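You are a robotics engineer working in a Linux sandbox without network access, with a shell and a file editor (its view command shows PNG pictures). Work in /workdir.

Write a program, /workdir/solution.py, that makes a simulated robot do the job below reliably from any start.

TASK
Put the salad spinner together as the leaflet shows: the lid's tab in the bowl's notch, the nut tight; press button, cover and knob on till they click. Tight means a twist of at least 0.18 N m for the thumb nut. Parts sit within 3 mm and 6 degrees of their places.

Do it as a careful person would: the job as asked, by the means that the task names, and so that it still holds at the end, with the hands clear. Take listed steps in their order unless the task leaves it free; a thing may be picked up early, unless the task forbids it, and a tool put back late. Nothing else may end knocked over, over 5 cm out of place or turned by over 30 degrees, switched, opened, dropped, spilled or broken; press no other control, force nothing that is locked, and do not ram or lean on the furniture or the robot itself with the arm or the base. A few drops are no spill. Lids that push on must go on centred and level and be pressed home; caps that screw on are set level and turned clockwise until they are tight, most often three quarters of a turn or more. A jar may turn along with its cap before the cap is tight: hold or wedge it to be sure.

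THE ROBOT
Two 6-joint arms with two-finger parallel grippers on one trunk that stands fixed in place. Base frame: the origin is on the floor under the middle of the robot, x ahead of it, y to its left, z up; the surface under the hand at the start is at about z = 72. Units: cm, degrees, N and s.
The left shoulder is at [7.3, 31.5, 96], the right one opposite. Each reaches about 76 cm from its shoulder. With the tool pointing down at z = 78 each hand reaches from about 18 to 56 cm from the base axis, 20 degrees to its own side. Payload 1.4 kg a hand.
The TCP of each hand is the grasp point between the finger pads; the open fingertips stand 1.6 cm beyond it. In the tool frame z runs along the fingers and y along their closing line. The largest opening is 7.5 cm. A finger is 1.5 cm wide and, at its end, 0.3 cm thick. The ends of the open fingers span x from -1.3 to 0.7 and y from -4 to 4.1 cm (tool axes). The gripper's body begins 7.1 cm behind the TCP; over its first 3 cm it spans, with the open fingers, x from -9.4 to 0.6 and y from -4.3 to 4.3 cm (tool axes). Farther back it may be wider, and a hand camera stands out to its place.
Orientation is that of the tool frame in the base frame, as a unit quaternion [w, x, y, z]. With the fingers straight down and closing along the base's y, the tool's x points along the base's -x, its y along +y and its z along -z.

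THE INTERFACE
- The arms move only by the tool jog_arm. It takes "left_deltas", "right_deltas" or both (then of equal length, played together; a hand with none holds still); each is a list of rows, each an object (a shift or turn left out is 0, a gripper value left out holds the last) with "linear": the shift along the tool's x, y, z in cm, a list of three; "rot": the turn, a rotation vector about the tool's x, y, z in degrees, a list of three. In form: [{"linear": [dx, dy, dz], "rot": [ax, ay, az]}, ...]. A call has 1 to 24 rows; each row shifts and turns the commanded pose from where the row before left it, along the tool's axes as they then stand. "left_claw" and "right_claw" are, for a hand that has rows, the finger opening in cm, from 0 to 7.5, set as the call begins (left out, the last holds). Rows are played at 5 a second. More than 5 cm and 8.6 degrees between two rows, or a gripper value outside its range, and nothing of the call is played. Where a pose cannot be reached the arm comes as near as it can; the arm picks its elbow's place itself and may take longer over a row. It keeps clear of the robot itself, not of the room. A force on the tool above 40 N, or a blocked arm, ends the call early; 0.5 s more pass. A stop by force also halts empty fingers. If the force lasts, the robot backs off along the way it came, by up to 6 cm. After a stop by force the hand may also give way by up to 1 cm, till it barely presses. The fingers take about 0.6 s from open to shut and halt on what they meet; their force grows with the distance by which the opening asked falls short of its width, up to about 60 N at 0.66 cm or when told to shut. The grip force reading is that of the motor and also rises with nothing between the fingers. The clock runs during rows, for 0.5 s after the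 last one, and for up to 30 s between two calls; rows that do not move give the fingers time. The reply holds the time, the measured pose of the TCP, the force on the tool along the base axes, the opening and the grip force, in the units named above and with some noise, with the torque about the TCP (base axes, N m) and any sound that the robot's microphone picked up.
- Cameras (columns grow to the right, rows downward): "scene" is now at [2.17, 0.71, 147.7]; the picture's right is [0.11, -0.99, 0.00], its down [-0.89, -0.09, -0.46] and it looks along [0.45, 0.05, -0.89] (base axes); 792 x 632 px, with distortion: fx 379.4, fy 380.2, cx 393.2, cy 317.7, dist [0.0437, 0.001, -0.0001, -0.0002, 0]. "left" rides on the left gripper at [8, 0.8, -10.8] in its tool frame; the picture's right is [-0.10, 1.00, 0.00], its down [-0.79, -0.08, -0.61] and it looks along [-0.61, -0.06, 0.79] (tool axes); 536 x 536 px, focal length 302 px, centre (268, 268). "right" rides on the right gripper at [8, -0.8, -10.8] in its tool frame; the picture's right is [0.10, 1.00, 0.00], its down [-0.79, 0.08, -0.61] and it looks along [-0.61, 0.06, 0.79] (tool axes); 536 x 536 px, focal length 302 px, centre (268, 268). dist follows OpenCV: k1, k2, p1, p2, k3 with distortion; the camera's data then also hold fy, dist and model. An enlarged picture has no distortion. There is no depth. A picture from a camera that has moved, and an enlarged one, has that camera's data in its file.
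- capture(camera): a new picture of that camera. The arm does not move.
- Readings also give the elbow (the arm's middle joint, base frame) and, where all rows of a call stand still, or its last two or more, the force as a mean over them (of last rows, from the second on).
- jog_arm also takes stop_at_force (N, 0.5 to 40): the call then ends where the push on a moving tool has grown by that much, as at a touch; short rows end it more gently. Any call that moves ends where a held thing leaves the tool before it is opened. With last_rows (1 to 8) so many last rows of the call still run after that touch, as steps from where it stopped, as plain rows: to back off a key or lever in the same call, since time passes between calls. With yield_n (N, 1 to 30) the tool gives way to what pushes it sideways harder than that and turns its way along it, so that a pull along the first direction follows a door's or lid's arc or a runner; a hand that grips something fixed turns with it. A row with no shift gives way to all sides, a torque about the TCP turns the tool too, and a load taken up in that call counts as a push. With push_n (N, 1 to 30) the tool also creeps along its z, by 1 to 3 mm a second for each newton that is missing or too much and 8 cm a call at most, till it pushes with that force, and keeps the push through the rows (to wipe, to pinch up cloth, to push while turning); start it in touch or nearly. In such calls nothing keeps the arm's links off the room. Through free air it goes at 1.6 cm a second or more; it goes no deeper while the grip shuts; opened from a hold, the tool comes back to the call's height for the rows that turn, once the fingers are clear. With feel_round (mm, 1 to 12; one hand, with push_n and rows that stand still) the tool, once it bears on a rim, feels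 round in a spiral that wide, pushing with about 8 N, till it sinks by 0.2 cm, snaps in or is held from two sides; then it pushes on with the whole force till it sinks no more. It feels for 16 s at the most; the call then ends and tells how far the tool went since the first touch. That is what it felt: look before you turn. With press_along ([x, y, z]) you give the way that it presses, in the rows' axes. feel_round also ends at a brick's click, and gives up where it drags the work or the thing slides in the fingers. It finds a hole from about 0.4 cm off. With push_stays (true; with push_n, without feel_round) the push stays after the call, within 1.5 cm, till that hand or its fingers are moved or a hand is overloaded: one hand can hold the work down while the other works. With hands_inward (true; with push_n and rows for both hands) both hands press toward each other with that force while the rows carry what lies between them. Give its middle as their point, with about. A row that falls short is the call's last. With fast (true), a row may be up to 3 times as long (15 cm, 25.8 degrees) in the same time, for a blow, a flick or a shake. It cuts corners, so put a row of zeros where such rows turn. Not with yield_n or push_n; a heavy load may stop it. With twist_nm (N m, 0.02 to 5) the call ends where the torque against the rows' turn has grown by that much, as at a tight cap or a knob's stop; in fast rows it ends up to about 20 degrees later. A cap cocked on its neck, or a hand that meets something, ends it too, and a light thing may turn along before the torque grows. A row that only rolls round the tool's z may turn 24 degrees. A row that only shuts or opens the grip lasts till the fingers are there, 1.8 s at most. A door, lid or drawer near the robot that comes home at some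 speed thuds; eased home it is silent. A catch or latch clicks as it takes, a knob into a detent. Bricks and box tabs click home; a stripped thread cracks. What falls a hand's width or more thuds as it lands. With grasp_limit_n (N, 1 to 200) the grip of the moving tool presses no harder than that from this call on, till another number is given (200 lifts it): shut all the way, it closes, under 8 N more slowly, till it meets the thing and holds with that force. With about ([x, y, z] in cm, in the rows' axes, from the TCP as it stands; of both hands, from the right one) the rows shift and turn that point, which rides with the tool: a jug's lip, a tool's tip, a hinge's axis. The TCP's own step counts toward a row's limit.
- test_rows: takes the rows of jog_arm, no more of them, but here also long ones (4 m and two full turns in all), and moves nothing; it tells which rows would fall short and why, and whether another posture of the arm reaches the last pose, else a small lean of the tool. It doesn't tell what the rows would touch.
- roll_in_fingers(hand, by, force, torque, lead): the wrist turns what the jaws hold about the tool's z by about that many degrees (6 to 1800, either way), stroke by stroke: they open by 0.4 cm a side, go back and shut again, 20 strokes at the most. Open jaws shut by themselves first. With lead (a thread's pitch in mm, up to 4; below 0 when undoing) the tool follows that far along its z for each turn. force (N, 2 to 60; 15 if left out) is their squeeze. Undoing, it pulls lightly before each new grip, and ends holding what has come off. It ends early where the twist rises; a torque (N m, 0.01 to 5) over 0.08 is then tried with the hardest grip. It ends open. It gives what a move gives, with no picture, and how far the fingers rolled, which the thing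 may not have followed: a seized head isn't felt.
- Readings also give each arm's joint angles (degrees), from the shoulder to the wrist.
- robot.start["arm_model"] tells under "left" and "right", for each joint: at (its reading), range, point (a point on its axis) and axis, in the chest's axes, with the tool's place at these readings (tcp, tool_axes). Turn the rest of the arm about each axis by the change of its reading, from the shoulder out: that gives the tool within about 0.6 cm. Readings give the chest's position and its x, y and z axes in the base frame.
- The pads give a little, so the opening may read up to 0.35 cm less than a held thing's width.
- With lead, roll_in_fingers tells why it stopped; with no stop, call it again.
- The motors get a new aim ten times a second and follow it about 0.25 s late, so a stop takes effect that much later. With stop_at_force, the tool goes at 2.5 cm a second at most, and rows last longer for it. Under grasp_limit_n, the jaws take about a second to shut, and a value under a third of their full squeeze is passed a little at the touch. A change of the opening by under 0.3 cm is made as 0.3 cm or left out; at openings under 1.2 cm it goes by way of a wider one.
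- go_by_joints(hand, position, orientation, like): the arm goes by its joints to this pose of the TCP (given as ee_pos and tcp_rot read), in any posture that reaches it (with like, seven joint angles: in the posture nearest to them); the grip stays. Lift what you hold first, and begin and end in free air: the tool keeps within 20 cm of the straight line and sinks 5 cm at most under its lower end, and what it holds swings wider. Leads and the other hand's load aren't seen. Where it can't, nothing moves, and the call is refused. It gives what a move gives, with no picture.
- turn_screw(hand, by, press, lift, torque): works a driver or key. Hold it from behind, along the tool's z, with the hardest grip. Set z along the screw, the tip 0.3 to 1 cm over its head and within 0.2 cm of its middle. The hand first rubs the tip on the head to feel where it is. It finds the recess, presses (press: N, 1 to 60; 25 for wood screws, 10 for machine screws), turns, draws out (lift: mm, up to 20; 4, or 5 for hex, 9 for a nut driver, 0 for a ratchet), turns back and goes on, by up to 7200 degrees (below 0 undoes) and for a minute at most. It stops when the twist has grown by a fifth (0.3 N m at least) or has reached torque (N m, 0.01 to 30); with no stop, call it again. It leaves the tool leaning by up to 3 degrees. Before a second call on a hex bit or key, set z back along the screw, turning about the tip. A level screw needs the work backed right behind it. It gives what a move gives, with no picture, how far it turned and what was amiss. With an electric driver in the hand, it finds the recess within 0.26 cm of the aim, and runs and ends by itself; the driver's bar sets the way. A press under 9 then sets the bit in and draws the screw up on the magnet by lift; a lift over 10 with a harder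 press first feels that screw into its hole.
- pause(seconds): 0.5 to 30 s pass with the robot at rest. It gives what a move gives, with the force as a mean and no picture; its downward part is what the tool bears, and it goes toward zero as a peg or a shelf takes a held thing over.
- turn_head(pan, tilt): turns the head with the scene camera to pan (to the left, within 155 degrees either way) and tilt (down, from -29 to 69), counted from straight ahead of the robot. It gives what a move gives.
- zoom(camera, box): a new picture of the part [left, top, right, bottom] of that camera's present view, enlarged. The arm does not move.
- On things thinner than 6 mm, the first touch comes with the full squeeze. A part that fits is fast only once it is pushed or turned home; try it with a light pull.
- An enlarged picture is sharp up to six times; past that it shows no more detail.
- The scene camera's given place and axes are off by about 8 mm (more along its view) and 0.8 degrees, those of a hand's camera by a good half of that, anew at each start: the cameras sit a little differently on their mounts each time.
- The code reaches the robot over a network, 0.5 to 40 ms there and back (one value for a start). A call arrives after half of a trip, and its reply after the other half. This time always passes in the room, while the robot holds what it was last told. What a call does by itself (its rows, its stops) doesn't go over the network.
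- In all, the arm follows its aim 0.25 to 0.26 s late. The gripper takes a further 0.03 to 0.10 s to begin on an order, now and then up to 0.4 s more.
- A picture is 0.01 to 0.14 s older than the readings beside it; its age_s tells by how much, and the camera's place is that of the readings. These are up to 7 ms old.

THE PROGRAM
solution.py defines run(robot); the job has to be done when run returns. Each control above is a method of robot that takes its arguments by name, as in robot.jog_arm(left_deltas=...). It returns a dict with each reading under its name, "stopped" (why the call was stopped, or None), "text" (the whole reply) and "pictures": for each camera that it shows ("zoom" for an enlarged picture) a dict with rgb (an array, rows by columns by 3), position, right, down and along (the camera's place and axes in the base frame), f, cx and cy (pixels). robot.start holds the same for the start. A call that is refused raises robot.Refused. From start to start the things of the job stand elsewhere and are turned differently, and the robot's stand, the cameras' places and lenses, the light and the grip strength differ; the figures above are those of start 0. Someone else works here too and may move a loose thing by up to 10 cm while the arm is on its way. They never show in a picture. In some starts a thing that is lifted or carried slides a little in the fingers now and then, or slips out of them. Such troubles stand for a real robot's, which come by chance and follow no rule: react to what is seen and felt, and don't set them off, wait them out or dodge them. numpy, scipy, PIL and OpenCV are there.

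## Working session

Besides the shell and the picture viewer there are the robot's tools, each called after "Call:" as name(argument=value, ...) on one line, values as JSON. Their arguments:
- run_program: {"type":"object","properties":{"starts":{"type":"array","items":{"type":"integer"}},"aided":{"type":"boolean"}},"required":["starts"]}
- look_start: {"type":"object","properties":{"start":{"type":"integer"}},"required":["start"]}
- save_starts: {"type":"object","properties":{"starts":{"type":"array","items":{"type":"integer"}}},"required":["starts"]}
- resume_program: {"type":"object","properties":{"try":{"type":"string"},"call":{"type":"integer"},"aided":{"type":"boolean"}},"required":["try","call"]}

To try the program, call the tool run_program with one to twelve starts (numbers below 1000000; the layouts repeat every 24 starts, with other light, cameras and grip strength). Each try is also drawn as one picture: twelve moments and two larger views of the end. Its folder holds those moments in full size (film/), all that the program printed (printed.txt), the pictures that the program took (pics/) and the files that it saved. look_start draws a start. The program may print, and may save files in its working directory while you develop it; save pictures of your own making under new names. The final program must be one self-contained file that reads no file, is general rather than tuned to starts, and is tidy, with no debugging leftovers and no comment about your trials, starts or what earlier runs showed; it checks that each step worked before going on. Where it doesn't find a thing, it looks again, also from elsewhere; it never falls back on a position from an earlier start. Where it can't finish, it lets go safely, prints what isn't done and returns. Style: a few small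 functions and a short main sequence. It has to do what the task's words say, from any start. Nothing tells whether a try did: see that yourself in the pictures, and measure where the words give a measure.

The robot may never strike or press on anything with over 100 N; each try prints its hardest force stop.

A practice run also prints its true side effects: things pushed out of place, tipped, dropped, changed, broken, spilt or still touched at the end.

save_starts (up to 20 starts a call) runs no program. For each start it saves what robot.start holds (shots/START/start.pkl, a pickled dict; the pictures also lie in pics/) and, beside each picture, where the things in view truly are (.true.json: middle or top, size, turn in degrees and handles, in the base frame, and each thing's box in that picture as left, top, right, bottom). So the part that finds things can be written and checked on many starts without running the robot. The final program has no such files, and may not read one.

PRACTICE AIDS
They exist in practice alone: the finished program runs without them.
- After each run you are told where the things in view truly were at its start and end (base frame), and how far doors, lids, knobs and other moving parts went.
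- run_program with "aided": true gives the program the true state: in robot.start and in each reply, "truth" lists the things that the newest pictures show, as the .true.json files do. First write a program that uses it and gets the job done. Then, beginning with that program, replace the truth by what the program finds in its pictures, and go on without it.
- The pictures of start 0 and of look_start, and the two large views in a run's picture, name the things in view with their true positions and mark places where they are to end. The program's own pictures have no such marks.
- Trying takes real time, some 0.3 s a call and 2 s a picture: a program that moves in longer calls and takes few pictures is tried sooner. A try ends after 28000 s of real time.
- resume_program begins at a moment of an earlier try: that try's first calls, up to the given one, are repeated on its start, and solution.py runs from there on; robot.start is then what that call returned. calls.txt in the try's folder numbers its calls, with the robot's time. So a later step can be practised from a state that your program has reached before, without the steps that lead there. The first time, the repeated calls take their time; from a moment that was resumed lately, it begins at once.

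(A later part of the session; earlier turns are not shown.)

```bash
cd /workdir && wc -l src/*.py
```

```text
   304 src/arm.py
   123 src/debug.py
    13 src/exp1.py
    32 src/exp2.py
    12 src/exp3.py
    25 src/exp4.py
    16 src/exp5.py
    11 src/exp_a.py
    22 src/exp_base.py
    30 src/exp_ins.py
    11 src/exp_put.py
    12 src/exp_t.py
   594 src/job.py
   100 src/kin.py
    68 src/models.py
    26 src/params.py
    91 src/parts.py
   169 src/plan.py
   120 src/survey.py
   240 src/vis.py
  2019 total
```

```bash
cd /workdir && cat src/job.py
```

```text
# ---------------------------------------------------------------- the job

STAND = Shape(prism(oblong(50, 96), 74, 96, at=(-7, 0)))
FOUND = 0.68
# The reading of the torque includes up to 0.2 N m of the joints' friction.
TIGHT = 0.42
# Till the nut holds it down, the crank tips by its own weight.
TIPPED = [rise(0.67 * share) @ turn(y=17 * share) for share in (0, 0.5, 1)]
# Once pressed on, these count as pieces of the lid's shape.
ON_LID = ('button', 'cover')
TABLE_CORNERS = (28, 64, TABLE), (28, -64, TABLE), (80, 0, TABLE)


class Failure(Exception):
    pass


def twin(part, T, like):
    """Of the poses that look the same as T, the one nearest to another."""
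    spin = -yaw_of(inv(like) @ T)
    return T @ turn(z=part.period * round(spin / part.period) if part.period else spin)


def astray(T, seat):
    """How far a pose is from a seat: across and up in cm, and its tilt."""
    offset = inv(seat) @ T
    return np.array([np.linalg.norm(offset[:2, 3]), abs(offset[2, 3]), tilt(offset)])


def grounded(view, part, T, floor):
    """A small part's distance is told better by the table under it than by its size."""
    ray = unit(apply(T, part.shape.middle) - view.eye)
    return T if part.big else pose(ray * (floor - apply(T, part.shape.points)[:, 2].min()) / ray[2]) @ T


class Job:
    def __init__(self, robot):
        self.robot, self.head = robot, None
        self.arms = [Arm(robot, side) for side in SIDE]
        self.parts = make_parts()
        self.bowl, self.lid = self.parts['bowl'], self.parts['lid']
        self.bowl.placed = True
        dbg_begin(self)

    def others(self, part):
        return [other for other in self.parts.values() if other is not part and other.pose is not None]

    def blockers(self, part):
        """What may hide some of the part: not the clear bowl, nor what lies under it or has become a piece of the lid."""
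        skipped = [self.bowl] + [other for other in self.others(part) if other.placed and (other.name in ON_LID or other.big and part.big and part.placed)]
        near = [(other.shape, other.pose) for other in self.others(part) if other not in skipped and
                np.linalg.norm(other.pose[:2, 3] - part.pose[:2, 3]) < other.shape.radius + part.shape.radius + 6]
        return near + [arm.blocker() for arm in self.arms if not arm.parked]

    def top(self):
        """The uppermost big part of the spinner so far."""
        return [part for part in self.parts.values() if part.big and part.placed][-1]

    # ------------------------------------------------------------ getting to know the scene

    def floor(self, view, spot):
        """The height of what the view shows at a spot: the lid, or else the table."""
        if self.lid.placed:
            height = self.lid.pose[2, 3]
            if np.linalg.norm(view.at_height(view.project(spot)[0], height + 1)[:2] - self.lid.pose[:2, 3]) < 10:
                return height
        return TABLE + 0.4

    def viewpoints(self):
        """The scene camera, twice, and then the hand cameras over the table."""
        yield from (self.head, self.head)
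        for arm in self.arms:
            for x, y, heading, lean in ((42, 22, -20, 0), (30, 36, 10, -20), (30, 10, -30, -20), (42, 40, 30, 0)):
                self.travel(arm, hand_pose((x, y * SIDE[arm.side], 98), heading * SIDE[arm.side], lean))
                yield arm
            self.park(arm)

    def find(self, part, floors=None, doubt=(0.5, 15)):
        """Look for the part on the whole table."""
        for eye in self.viewpoints():
            wide = eye.look(TABLE_CORNERS, 0)
            for spot in blobs(wide, part, self.others(part))[:8]:
                view, floor = eye.look([spot], part.shape.radius + 4), self.floor(wide, spot)
                score, T = locate(view, part, spot, floors or (floor,), doubt)
                dbg('  find', part.name, spot, score, dbg_pose(T))
                dbg_view('find %s: %.2f' % (part.name, score), view, [(part.shape, T)])
                if score > FOUND:
                    part.pose = grounded(view, part, T, floor)
                    return eye is self.head or self.park(eye)
        raise Failure('the %s is nowhere to be seen' % part.name)

    def refind(self, part):
        """Look for the part where it was last seen, and else everywhere."""
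        view = self.head.look([apply(part.pose, part.shape.middle)], part.shape.radius + 4)
        score, T = match(view, part, [part.pose], 2.0, (0.5, 8), self.blockers(part))
        dbg('  refind', part.name, score, dbg_pose(T))
        dbg_view('refind %s: %.2f' % (part.name, score), view, [(part.shape, T)])
        floor = apply(part.pose, part.shape.points)[:, 2].min()
        if score > FOUND:
            part.pose = grounded(view, part, T, floor if floor > 77 else TABLE + 0.4)
        else:
            self.find(part)

    def survey(self):
        for arm in self.arms:
            self.park(arm)
        self.head = Head(self.robot)
        big = [self.parts[name] for name in ('basket', 'drive plate', 'lid')]
        for part in big:
            self.find(part, (71.5, 73, 74.5), (2, 10))
        eye, up = self.head.pose[:3, 3], unit(np.median([part.pose[:3, 2] for part in big], axis=0))
        level = pose(eye, rot(np.degrees(np.cross(up, UP)))) @ pose(-eye)
        level = rise(BOARD - np.median([(level @ part.pose)[2, 3] for part in big] - np.array([0, 1.02, 1.12]))) @ level
        for thing in big + [self.head]:
            thing.pose = level @ thing.pose
        self.find(self.bowl, (TABLE,), (0.15, 0.3))
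        for part in sorted(self.parts.values(), key=lambda part: -part.shape.radius):
            if not part.big:
                self.find(part)

    def calibrate(self, arm):
        """Find the hand camera's place from the fingers that it shows, and the arm's offsets from the bowl. Gives whether that went well."""
        arm.offsets, arm.doubt, before = np.zeros(9), arm.DOUBT, self.bowl.pose
        way = before[:2, 3] - [6, 30 * SIDE[arm.side]]
        heading, best, tips = np.degrees(np.arctan2(way[1], way[0])), 0, fingertips(7.5)
        for back, height, lean, swing in ((10, 22, 10, 0), (4, 20, 25, 15), (2, 18, 35, -15)):
            self.travel(arm, arm.within(hand_pose(before[:3, 3] + np.r_[-back * unit(way), height], heading + swing, lean), -35))
            view = arm.look(apply(arm.pose, tips.points), 1.5)
            score, T = search(view, tips, [arm.pose], 1.5, doubt=(0.5, 0.3))[0]
            dbg('  lens', score, twist(np.eye(4), inv(arm.pose) @ T))
            dbg_view('lens: %.2f' % score, view, [(tips, T)])
            if score > best:
                best, arm.lens = score, inv(T) @ arm.pose @ arm.lens
            view = arm.look(apply(self.bowl.pose, self.bowl.shape.points), 5)
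            score, T = search(view, self.bowl.shape, [self.bowl.pose], 5, blockers=[arm.blocker()], doubt=(3, 8))[0]
            score, T = polish(view, self.bowl.shape, T, [arm.blocker()], (2, 5))
            dbg('  bowl', score, dbg_pose(T))
            dbg_view('bowl: %.2f' % score, view, [(self.bowl.shape, T)], [arm.blocker()])
            if score > 0.5:
                arm.learn(T, self.bowl.pose)
        self.park(arm)
        self.track()
        return arm.offsets.any() and astray(self.bowl.pose, before)[0] < 0.5

    def track(self):
        """Follow the spinner if it has been shifted or turned."""
        top = self.top()
        for slack, sweep in ((1.0, 20), (12.0, 90)):
            guesses = [top.pose @ turn(z=a) for a in (range(-sweep, sweep + 1, 5) if top is self.lid else [0])]
            view = self.head.look(apply(top.pose, top.shape.points), slack + 1.5)
            score, T = match(view, top, guesses, slack, (1, 1, 0.03, 0.3, 0.3, 4), self.blockers(top) if slack < 2 else (), top.name != 'lid')
            dbg('  track', top.name, score, twist(top.pose, twin(top, T, top.pose)))
            dbg_view('track %s: %.2f' % (top.name, score), view, [(top.shape, T)], self.blockers(top))
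            if score > 0.5:
                spin = wrap(yaw_of(inv(top.pose) @ T), top.period or 1)
                shift = pose([*T[:2, 3], 0]) @ turn(z=spin * (top is self.lid)) @ pose([*-top.pose[:2, 3], 0])
                for part in self.parts.values():
                    part.pose = shift @ part.pose if part.placed else part.pose
                if top is not self.lid:
                    top.pose = top.pose @ turn(z=spin)
                    self.bowl.pose = mark_turn(view, self.bowl.pose)
                    dbg('  mark', dbg_pose(self.bowl.pose))
                return self.parts['crank'].placed and self.track_crank(view, self.parts['crank'])

    def track_crank(self, view, crank):
        """The crank may turn along with the nut, and it rises as the nut comes down."""
        hub = self.parts['large gear'].pose @ pose(crank.seat)
        guesses = [hub @ turn(z=a) @ T for a in range(0, 360, 10) for T in TIPPED]
        score, T = match(view, crank, guesses, 0.5, (0.2, 5), self.blockers(crank))
        dbg('  crank', score, dbg_pose(T), astray(T, hub))
        if score > 0.5:
            crank.pose = T if tilt(T) > 3 else hub @ turn(z=yaw_of(inv(hub) @ T))

    # ------------------------------------------------------------ moving about

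    def travel(self, arm, target):
        """Up, in front of the leaflet, across and down."""
        points = hand_points(7.5)
        if arm.load:
            points = np.r_[points, np.pad(apply(arm.held, arm.load.shape.points), ((0, 0), (0, 1)))]
        top = max((apply(part.pose, part.shape.points)[:, 2].max() for part in self.others(arm.load)), default=90)

        def raised(T):
            return arm.within(rise(max(0, top + 3 - (apply(T, points[:, :3])[:, 2] - points[:, 3] / 2).min())) @ T, -52)

        def drawn(T):
            return pose([min(0, 67 - apply(T, points[:, :3])[:, 0].max()), 0, 0]) @ raised(T)

        ends = np.clip(arm.joints(np.array([drawn(arm.pose), drawn(target)])), LOW, HIGH)
        across = [drawn(arm.place(q)) for q in np.linspace(*ends, 2 + int(np.ptp(ends, axis=0).max() / 25))]
        near = np.linalg.norm((target - arm.pose)[:2, 3]) < 3
        arm.go(*([] if near else [raised(arm.pose), *across, raised(target)]), target)

    def park(self, arm):
        arm.unpin()
        self.travel(arm, arm.place(np.array([50 * SIDE[arm.side], 0, 0, -10, 0, 0])))
        arm.parked = True

    def seats(self, part):
        """The poses in which the part may go on: gears in mesh, the crank pointing outward."""
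        def spin(name):
            return yaw_of(inv(self.bowl.pose) @ self.parts[name].pose)

        spins = np.arange(0.0, 360, 30 if part.name == 'drive plate' else part.period or 15)
        if part.name == 'large gear':
            spins -= wrap(spin('small gear'), 30) / 2
        if part.name == 'crank':
            spins -= 90 * round(spin('large gear') / 90)
        return [self.parts[part.mate].pose @ pose(part.seat) @ turn(z=a) for a in spins]

    def seat(self, part, like):
        return min(self.seats(part), key=lambda T: abs(yaw_of(inv(like) @ T)))

    def spots(self, part):
        return free_spots(self.head.look(TABLE_CORNERS, 0), part, self.others(part))

    def plan(self, part):
        obstacles = [(other.shape, other.pose, 0.5 if other.name in ('bowl', 'basket') else None) for other in self.others(part)]
        planner = Planner(self.arms, part, self.seats(part), obstacles + [(STAND, np.eye(4), None)], self.head.pose[:3, 3])
        move = planner.direct(part.pose)
        if not part.big and (not move or move.cost > 3):
            move = planner.detour(part.pose, self.spots(part), move.cost if move else 20) or move
        if not move:
            raise Failure('the %s is out of reach' % part.name)
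        dbg('  plan', part.name, move.arm.side, 'home' if move.home else 'to ' + dbg_pose(move.goal), 'cost', move.cost, 'q', move.arm.joints(part.pose @ move.grip), move.arm.joints(move.goal @ move.grip), 'grip', move.grip[:3, 3])
        return move

    # ------------------------------------------------------------ taking

    def sight(self, arm, part, slack):
        """Refine the pose of a part on the table with the hand camera."""
        view = arm.look(apply(part.pose, part.shape.points), slack + 0.5)
        blockers = self.blockers(part)
        score, T = match(view, part, [part.pose], slack, (slack / 2, 8), blockers)
        dbg('  sight', part.name, score, dbg_pose(T), twist(part.pose, twin(part, T, part.pose)))
        dbg_view('sight %s: %.2f' % (part.name, score), view, [(part.shape, T)], blockers)
        if score < 0.5:
            raise Mishap('it is not where it was')
        part.pose = twin(part, T, part.pose)

    def take(self, part, move):
        arm = move.arm
        arm.grip(7.5)
        self.travel(arm, rise(6) @ part.pose @ move.grip)
        self.sight(arm, part, 2.5)
        arm.grip(move.width + 1.8)
        arm.go(rise(2.5) @ part.pose @ move.grip)
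        self.sight(arm, part, 0.8)
        arm.settle(rise(2.0) @ part.pose @ move.grip, [0.2, 0.15, 0.5, 2, 2, 2], tries=3)
        arm.slide(rise(0.3) @ part.pose @ move.grip)
        self.sight(arm, part, 0.4)
        arm.settle(part.pose @ move.grip, [0.15, 0.12, 0.1, 2.5, 2.5, 2.5], tries=4)
        dbg('  at grip', arm.error(part.pose @ move.grip))
        arm.relax()
        arm.grip(0)
        dbg('  gripped', arm.opening, 'want', move.width, arm.error(part.pose @ move.grip))
        if not move.gripping():
            raise Mishap('the fingers missed it')
        arm.move, arm.load, arm.held, arm.clicked, move.start = move, part, inv(arm.pose) @ part.pose, False, part.pose
        arm.go(rise(4) @ arm.pose)
        if not part.big:
            self.gauge(arm, arm.look(apply(arm.pose @ arm.held, part.shape.points), 1.1), True)

    def gauge(self, arm, view, wide):
        """Measure how the part sits in the fingers."""
        part = arm.load
        guess = part.pose = arm.pose @ arm.held
        blockers = self.blockers(part)
        score, T = fit(view, part.shape, guess, blockers, (6, 3, 1.5), (0.05, 2))
        if wide or score < 0.85 * arm.clarity:
            guesses = [guess @ turn(z=a) for a in (range(-12, 13, 6) if part.period else [0])]
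            score, T = max((score, T), match(view, part, guesses, 0.8, (0.4, 8), blockers, False), key=first)
            arm.clarity = score if wide else max(score, 0.93 * arm.clarity)
        dbg('  held', score, twist(guess, twin(part, T, guess)), 'opening', arm.opening)
        dbg_view('load %s: %.2f' % (part.name, score), view, [(part.shape, T)], blockers, only=wide or score < 0.45)
        if score < 0.45:
            raise Mishap('it has slipped')
        part.pose = twin(part, T, guess)
        arm.held = inv(arm.pose) @ part.pose

    # ------------------------------------------------------------ placing

    def watch_big(self, arm, wide):
        """Measure a big part in the hand with the scene camera."""
        part, guess = arm.load, arm.pose @ arm.held
< truncated lines 288-289 >
        if wide or score < 0.85 * arm.clarity:
            score, T = max((score, T), match(view, part, [guess], 2.5, (1.0, 6), blockers, False), key=first)
            arm.clarity = score
        T = twin(part, T, guess)
        dbg('  watch', part.name, score, dbg_pose(T), twist(guess, T))
        dbg_view('watch %s: %.2f' % (part.name, score), view, [(part.shape, T)], blockers)
        if score < 0.4:
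            raise Mishap('it has slipped')
        arm.pin(pose(guess[:3, 3]), pose(T[:3, 3]))
        arm.held = inv(arm.pose) @ T

    def register(self, arm, part, wide):
        """Measure the hand against the lid, or close to the knob against the crank, in a picture of the part. Gives that picture."""
        mark = self.parts['crank'] if part.name == 'knob' and not wide else self.lid
        view = arm.look(apply(part.pose, part.shape.points), 20 if wide else 3.5 if mark is self.lid else 5)
        shape, blockers = mark.shape, self.blockers(mark)
        score, T = fit(view, shape, mark.pose, blockers, (12, 6, 3, 1.5), (0.5, 2) if wide else (0.2, 0.25))
        if wide or score < 0.5:
            score, T = max([(score, T)] + search(view, shape, [mark.pose], 2.5, None, blockers, doubt=(1, 3)), key=first)
            score, T = polish(view, shape, T, blockers, (0.5, 2))
        dbg('  lid', score, twist(mark.pose, T))
        if score < 0.4:
            dbg_view('lost lid: %.2f' % score, view, [(shape, T)], blockers)
            raise Mishap('the %s is out of sight' % mark.name)
        arm.pin(T, mark.pose)
        return view.moved(mark.pose @ inv(T))

    def watch_small(self, arm, wide):
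        """Measure the hand against the lid, and the part in the hand, in one picture."""
        part, mate = arm.load, self.parts[arm.load.mate]
        part.pose = arm.pose @ arm.held
        view = self.register(arm, part, wide)
        if not wide:
            self.gauge(arm, view, False)
        if wide and mate.name == 'crank':
            score, T = fit(view, mate.shape, mate.pose, self.blockers(mate), (12, 6, 3, 1.5), (0.2, 3))
            dbg('  mate', score, twist(mate.pose, T))
            mate.pose = T if score > 0.45 else mate.pose
        dbg_view('held %s' % part.name, view, [(part.shape, arm.pose @ arm.held)] + self.blockers(part)[:-1], [arm.blocker()])

    def watch(self, move, wide=False):
        """Where the held part is from its seat, in the arm's axes."""
        arm = move.arm
        (self.watch_big if arm.load.big else self.watch_small)(arm, wide)
        arm.load.pose = arm.pose @ arm.held
        move.goal = self.seat(arm.load, move.goal)
        return -arm.error(move.goal @ inv(arm.held), arm.held[:3, 3])

    def over(self, move, height, outward=0.0, aside=0.0, spin=0.0):
        """The tool pose that holds the part over its seat, with the elbow as it will be at the seat."""
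        arm = move.arm
        q = np.clip(arm.joints(move.goal @ turn(z=spin) @ inv(arm.held)), STEADY, HIGH)
        T = arm.place(arm.lifted(q, arm.held[:3, 3], height))
        return pose(move.goal[:3, 3] + rot([0, 0, q[0]]) @ [outward, aside, height] - apply(T, arm.held[:3, 3])) @ T

    def align(self, move, height, tolerance, aside, spin):
        """Hold the part a little over the height, so that the shoulder's arc brings it down just inward of its place."""
        arm, point = move.arm, move.arm.held[:3, 3]
        # A hand that leans outward slides outward as it bears down, so it starts a little inward.
        lean = np.clip((arm.pose[:3, 2] @ arm.radial())[0] / 0.3, 0, 1)
        limits = np.array([max(tolerance, 0.08 * lean), tolerance, max(tolerance, 0.2), *[1.2 if arm.load.shape.radius > 4 else 2.5] * 2, np.clip(2 * arm.load.play, 0.6, 1.2) if arm.load.period else 8])
        arm.slide(self.over(move, height + 0.55, spin=spin), point, free=False)
        slope = np.divide(*arm.jacobian(point)[[0, 2], 1])
        for step in range(10):
            self.watch(move)
            target = self.over(move, height + 0.35, 0.35 * slope - 0.04 * lean, aside, spin)
            miss = arm.error(target, point)
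            miss[0] -= slope * miss[2]
            dbg('  align', -miss)
            off = np.abs(miss) > 1.3 * limits
            # Only the jerky joints can take out a tilt, so the position must give way for that.
            leeway = 0.25 if step < 6 and off[3:5].any() else 0
            if not off.any() or not arm.nudge(target, np.maximum(limits, leeway), point):
                break
        if np.linalg.norm(miss[:2]) > tolerance + 0.6:
            raise Mishap('the hand cannot hold it over its place')
        return 0.35 - miss[2]

    def sink(self, move, height):
        """Lower the part to this height over its seat, if it goes easily."""
        arm, point = move.arm, move.arm.held[:3, 3]
        for _ in range(4):
            excess = -arm.error(self.over(move, height), point)[2]
            if excess > 0.1:
                arm.step(arm.lifted(arm.q, point, -min(excess + 0.1, 1)) - arm.q, free=False)
        return self.watch(move)

    def enter(self, move, height, tolerance):
        """Sink the part well past the height where it meets its mate."""
        arm, past = move.arm, max(height - 0.75, move.arm.load.drop)
        for aside, spin in zip((0, 0, 1, -1, 0, 0, 2, -2, 0, 0, 1, -1), (0, 0, 1, -1, 2, -2, 0, 0, 3, -3, 4, -4)):
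            gap = self.align(move, height, tolerance, 0.04 * aside, spin * arm.load.play)
            arm.peck(gap, gap + min(0.4, height - past), arm.held[:3, 3])
            after = self.sink(move, past)
            dbg('  PECK', arm.load.name, height, 'to', after)
            if after[2] < past + 0.2 and np.linalg.norm(after[:2]) < tolerance + 0.35:
                return True
        return False

    def put(self, part, move):
        arm = move.arm
        self.travel(arm, self.over(move, part.gates[0][0] + 1.5))
        self.watch(move, wide=True)
        arm.settle(self.over(move, part.gates[0][0] + 1.2), (0.3, 0.3, 0.4, 0.6, 0.6, 0.6), arm.held[:3, 3], 3)
        for height, tolerance in part.gates:
            if not self.enter(move, height, tolerance):
                raise Mishap('it would not go on')
        after = self.sink(move, part.drop - 0.3)
        dbg('  down', after)
        dbg_checkpoint(self, 'down ' + part.name, move)
        if part.name in ('button', 'cover', 'knob'):
            self.press(move)
        part.fast = arm.clicked or part.name == 'nut'
        self.let_go(arm, 0.4 if part.name == 'basket' else 1.0)
        part.pose = move.goal
        self.inspect(part, move)

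    def press(self, move):
        arm, rest = move.arm, move.arm.q
        for force in range(3, 31, 3):
            if arm.clicked:
                break
            arm.send(arm.bearing(rest, force, arm.held[:3, 3]))
            dbg('  press', force, DBG['moves'][-1]['ft_force'], DBG['moves'][-1]['moment'], 'dq', arm.q - rest)
        arm.send(arm.bearing(rest, 2, arm.held[:3, 3]))
        if not arm.clicked:
            raise Mishap('it did not click')

    def see_nut(self, arm, nut, view):
        """Find the nut on the axle, and take the hand's bearings from it. Gives how far it is over its seat."""
        score, T = match(view, nut, [nut.pose], 1.0, (0.5, 0.5), [arm.blocker()])
        dbg('  nut', score, (T - nut.pose)[:3, 3], 'height', T[2, 3] - self.seats(nut)[0][2, 3] + THREAD)
        dbg_view('nut: %.2f' % score, view, [(nut.shape, T)], [arm.blocker()])
        if score < 0.5:
            raise Mishap('it is out of sight')
        nut.pose = pose([*nut.pose[:2, 3], T[2, 3]])
        arm.pin(pose(T[:3, 3]), nut.pose)
        return T[2, 3] - self.seats(nut)[0][2, 3] + THREAD

    def stroke(self, arm, helper, nut):
        """Turn the open hand back, grip the nut and turn it. Gives whether it got tight."""
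        path = arm.arc(apply(nut.pose, 0.85 * UP))
        arm.go(*map(arm.place, path[:np.abs(path - arm.q)[:, 5].argmin() + 1:9][::-1]))
        self.see_nut(arm, nut, arm.look(apply(nut.pose, nut.shape.points), 1.5))
        path = arm.arc(apply(nut.pose, 0.85 * UP))
        arm.settle(arm.place(path[0]), (0.2, 0.12, 0.2, 3, 3, 3), TIP, 4)
        arm.relax()
        dbg('     at', len(path), arm.error(arm.place(path[0]), TIP)[:3], 'shim', apply(arm.shim, nut.pose[:3, 3]) - nut.pose[:3, 3])
        if np.abs(arm.error(arm.place(path[0]), TIP)[:3]).max() > 0.35:
            return False
        arm.grip(0, 200)
        tight = 2.2 < arm.opening < 2.62 and arm.screw(path, TIGHT, helper)
        dbg_truth('nut', 'bowl', 'crank arm')
        arm.relax()
        arm.grip(4.2)
        return tight

    def hold_down(self, arm):
        """Bear on the lid with the shut fingers, clear of the button, so that the bowl stays where it is."""
        spot = self.lid.pose @ hand_pose((-7.2, -3.2, 0), 10, 55) @ pose(-TIP)
        arm.grip(0)
        self.travel(arm, rise(6) @ spot)
        self.register(arm, self.lid, True)
        arm.slide(rise(1.2) @ spot, TIP)
        arm.touch_down(rise(-1.5) @ spot)
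        rest = arm.q
        dbg('  touched', arm.error(spot, TIP))
        for force in (5, 10, 15):
            arm.send(arm.bearing(rest, force, TIP))
            dbg('  hold', force, DBG['moves'][-1]['ft_force'], arm.error(spot, TIP))

    def tighten(self, nut):
        """Turn the nut till the twist stops it; at the next call, see that it is down. Gives whether it is."""
        helper, arm = self.arms
        if not nut.tight:
            self.hold_down(helper)
        path = arm.arc(apply(nut.pose, 3.5 * UP))
        arm.grip(4.2)
        self.travel(arm, arm.place(path[len(path) // 2]))
        self.register(arm, nut, True)
        height = self.see_nut(arm, nut, self.register(arm, nut, False))
        if nut.tight:
            nut.tight = height < 0.15
            return nut.tight
        arm.slide(rise(-2.65) @ arm.pose, TIP)
        nut.tight = any(self.stroke(arm, helper, nut) for _ in range(40))
        return False

    def lay(self, part, arm, goal):
        """Set the held part down on the table."""
        self.travel(arm, rise(2.5) @ goal @ inv(arm.held))
        arm.touch_down(rise(-2.5) @ goal @ inv(arm.held))
        part.pose = arm.pose @ arm.held
        dbg('  laid', dbg_pose(part.pose), 'lowest', apply(part.pose, part.shape.points)[:, 2].min())
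        self.let_go(arm, 1.2)

    def let_go(self, arm, spread):
        arm.relax()
        arm.grip(arm.opening + spread)
        arm.held = arm.load = None
        arm.slide(rise(2.5) @ arm.pose, free=False)

    def inspect(self, part, move):
        """Check that the part sits on its seat."""
        if part.big:
            self.park(move.arm)
            view, blockers = self.head.look(apply(part.pose, part.shape.points), 1.5), self.blockers(part)
        else:
            view, blockers = self.register(move.arm, part, False), self.blockers(part)
        places = [move.goal @ T for T in (TIPPED if part.name == 'crank' else [turn()])]
        score, T = match(view, part, places, 1.0, (0.5, 5), blockers, part.big)
        part.pose = min(places, key=lambda place: astray(T, place)[2])
        dbg('  INSPECT', part.name, score, dbg_pose(T), astray(T, part.pose), 'yaw', wrap(yaw_of(inv(move.goal) @ T), part.period or 1))
        dbg_view('inspect %s: %.2f' % (part.name, score), view, [(part.shape, T)], blockers)
        dbg_truth(part.name)
        if score < 0.4 or np.any(astray(T, part.pose) > ((0.6, 0.15, 0.8) if part.big else (0.3, 0.25, 8))):
            part.pose = T
            raise Mishap('it does not sit right')
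        part.placed = True
        if part.name in ('small gear', 'large gear'):
            part.pose = part.pose @ turn(z=wrap(yaw_of(inv(part.pose) @ T), part.period))

    def clear(self, arm):
        """Put back what the hand still holds, and park it."""
        part, move = arm.load, arm.move
        if part:
            part.fast = arm.clicked or part.name == 'nut' and np.all(astray(arm.pose @ arm.held, move.goal) < (0.4, 0.3, 10))
        if part and move.gripping() and not part.fast:
            arm.unpin()
            self.lay(part, arm, move.start if move.start[2, 3] < 78 else resting(part, turn(), *self.spots(part)[0][:2], BOARD))
        elif part or arm.shut:
            self.let_go(arm, 1.2)
        self.park(arm)

    def clear_hands(self):
        for arm in self.arms * 3:
            try:
                arm.parked or self.clear(arm)
            except Mishap as mishap:
                print('while clearing the hands:', mishap)
                dbg('  MISHAP clearing', str(mishap))

    def mount(self, part):
        """Move the part to its seat, or else to where it can be taken better. Gives whether it is on."""
        self.refind(part)
        if part.fast and astray(part.pose, self.seats(part)[0])[0] < 1:
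            part.pose, part.placed = self.seat(part, part.pose), True
            return True
        move = self.plan(part)
        try:
            self.take(part, move)
            dbg_checkpoint(self, 'held ' + part.name, move)
            if move.home:
                self.put(part, move)
            else:
                self.lay(part, move.arm, move.goal)
        except Mishap:
            part.shun(move.grip)
            raise
        return part.placed

    def persist(self, step, thing):
        """Repeat a step till it is done, with the hands cleared after each go."""
        for _ in range(8):
            done = False
            try:
                self.track()
                done = step(thing)
            except Mishap as mishap:
                print('%s: %s; trying again' % (thing.name, mishap))
                dbg('  MISHAP', thing.name, str(mishap))
            self.clear_hands()
            if done:
                return
        raise Failure('no way was found to %s the %s' % (step.__name__, thing.name))

    def assemble(self):
        for part in self.parts.values():
            if not part.placed:
                self.persist(self.mount, part)
                dbg_checkpoint(self, part.name)
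            if part.name in ON_LID:
                self.lid.shape = Shape(*self.lid.shape.lofts, *[piece + part.seat for piece in part.shape.lofts])
            if part.name == 'nut' and not part.tight:
                self.persist(self.tighten, part)
                dbg_checkpoint(self, 'tight')

    def report(self):
        left = [part.name for part in self.parts.values() if not part.placed] + ['tightening the nut'] * (not self.parts['nut'].tight)
        print('Not done: ' + ', '.join(left) if left else 'The spinner is together.')


def run(robot):
    job = Job(robot)
    try:
        job.survey()
        for arm in job.arms:
            job.persist(job.calibrate, arm)
        dbg_checkpoint(job, 'survey')
        job.assemble()
    except (Failure, Mishap, robot.Refused) as trouble:
        print('Stopped:', trouble)
        dbg('  STOPPED', str(trouble))
        job.clear_hands()
    job.report()
```

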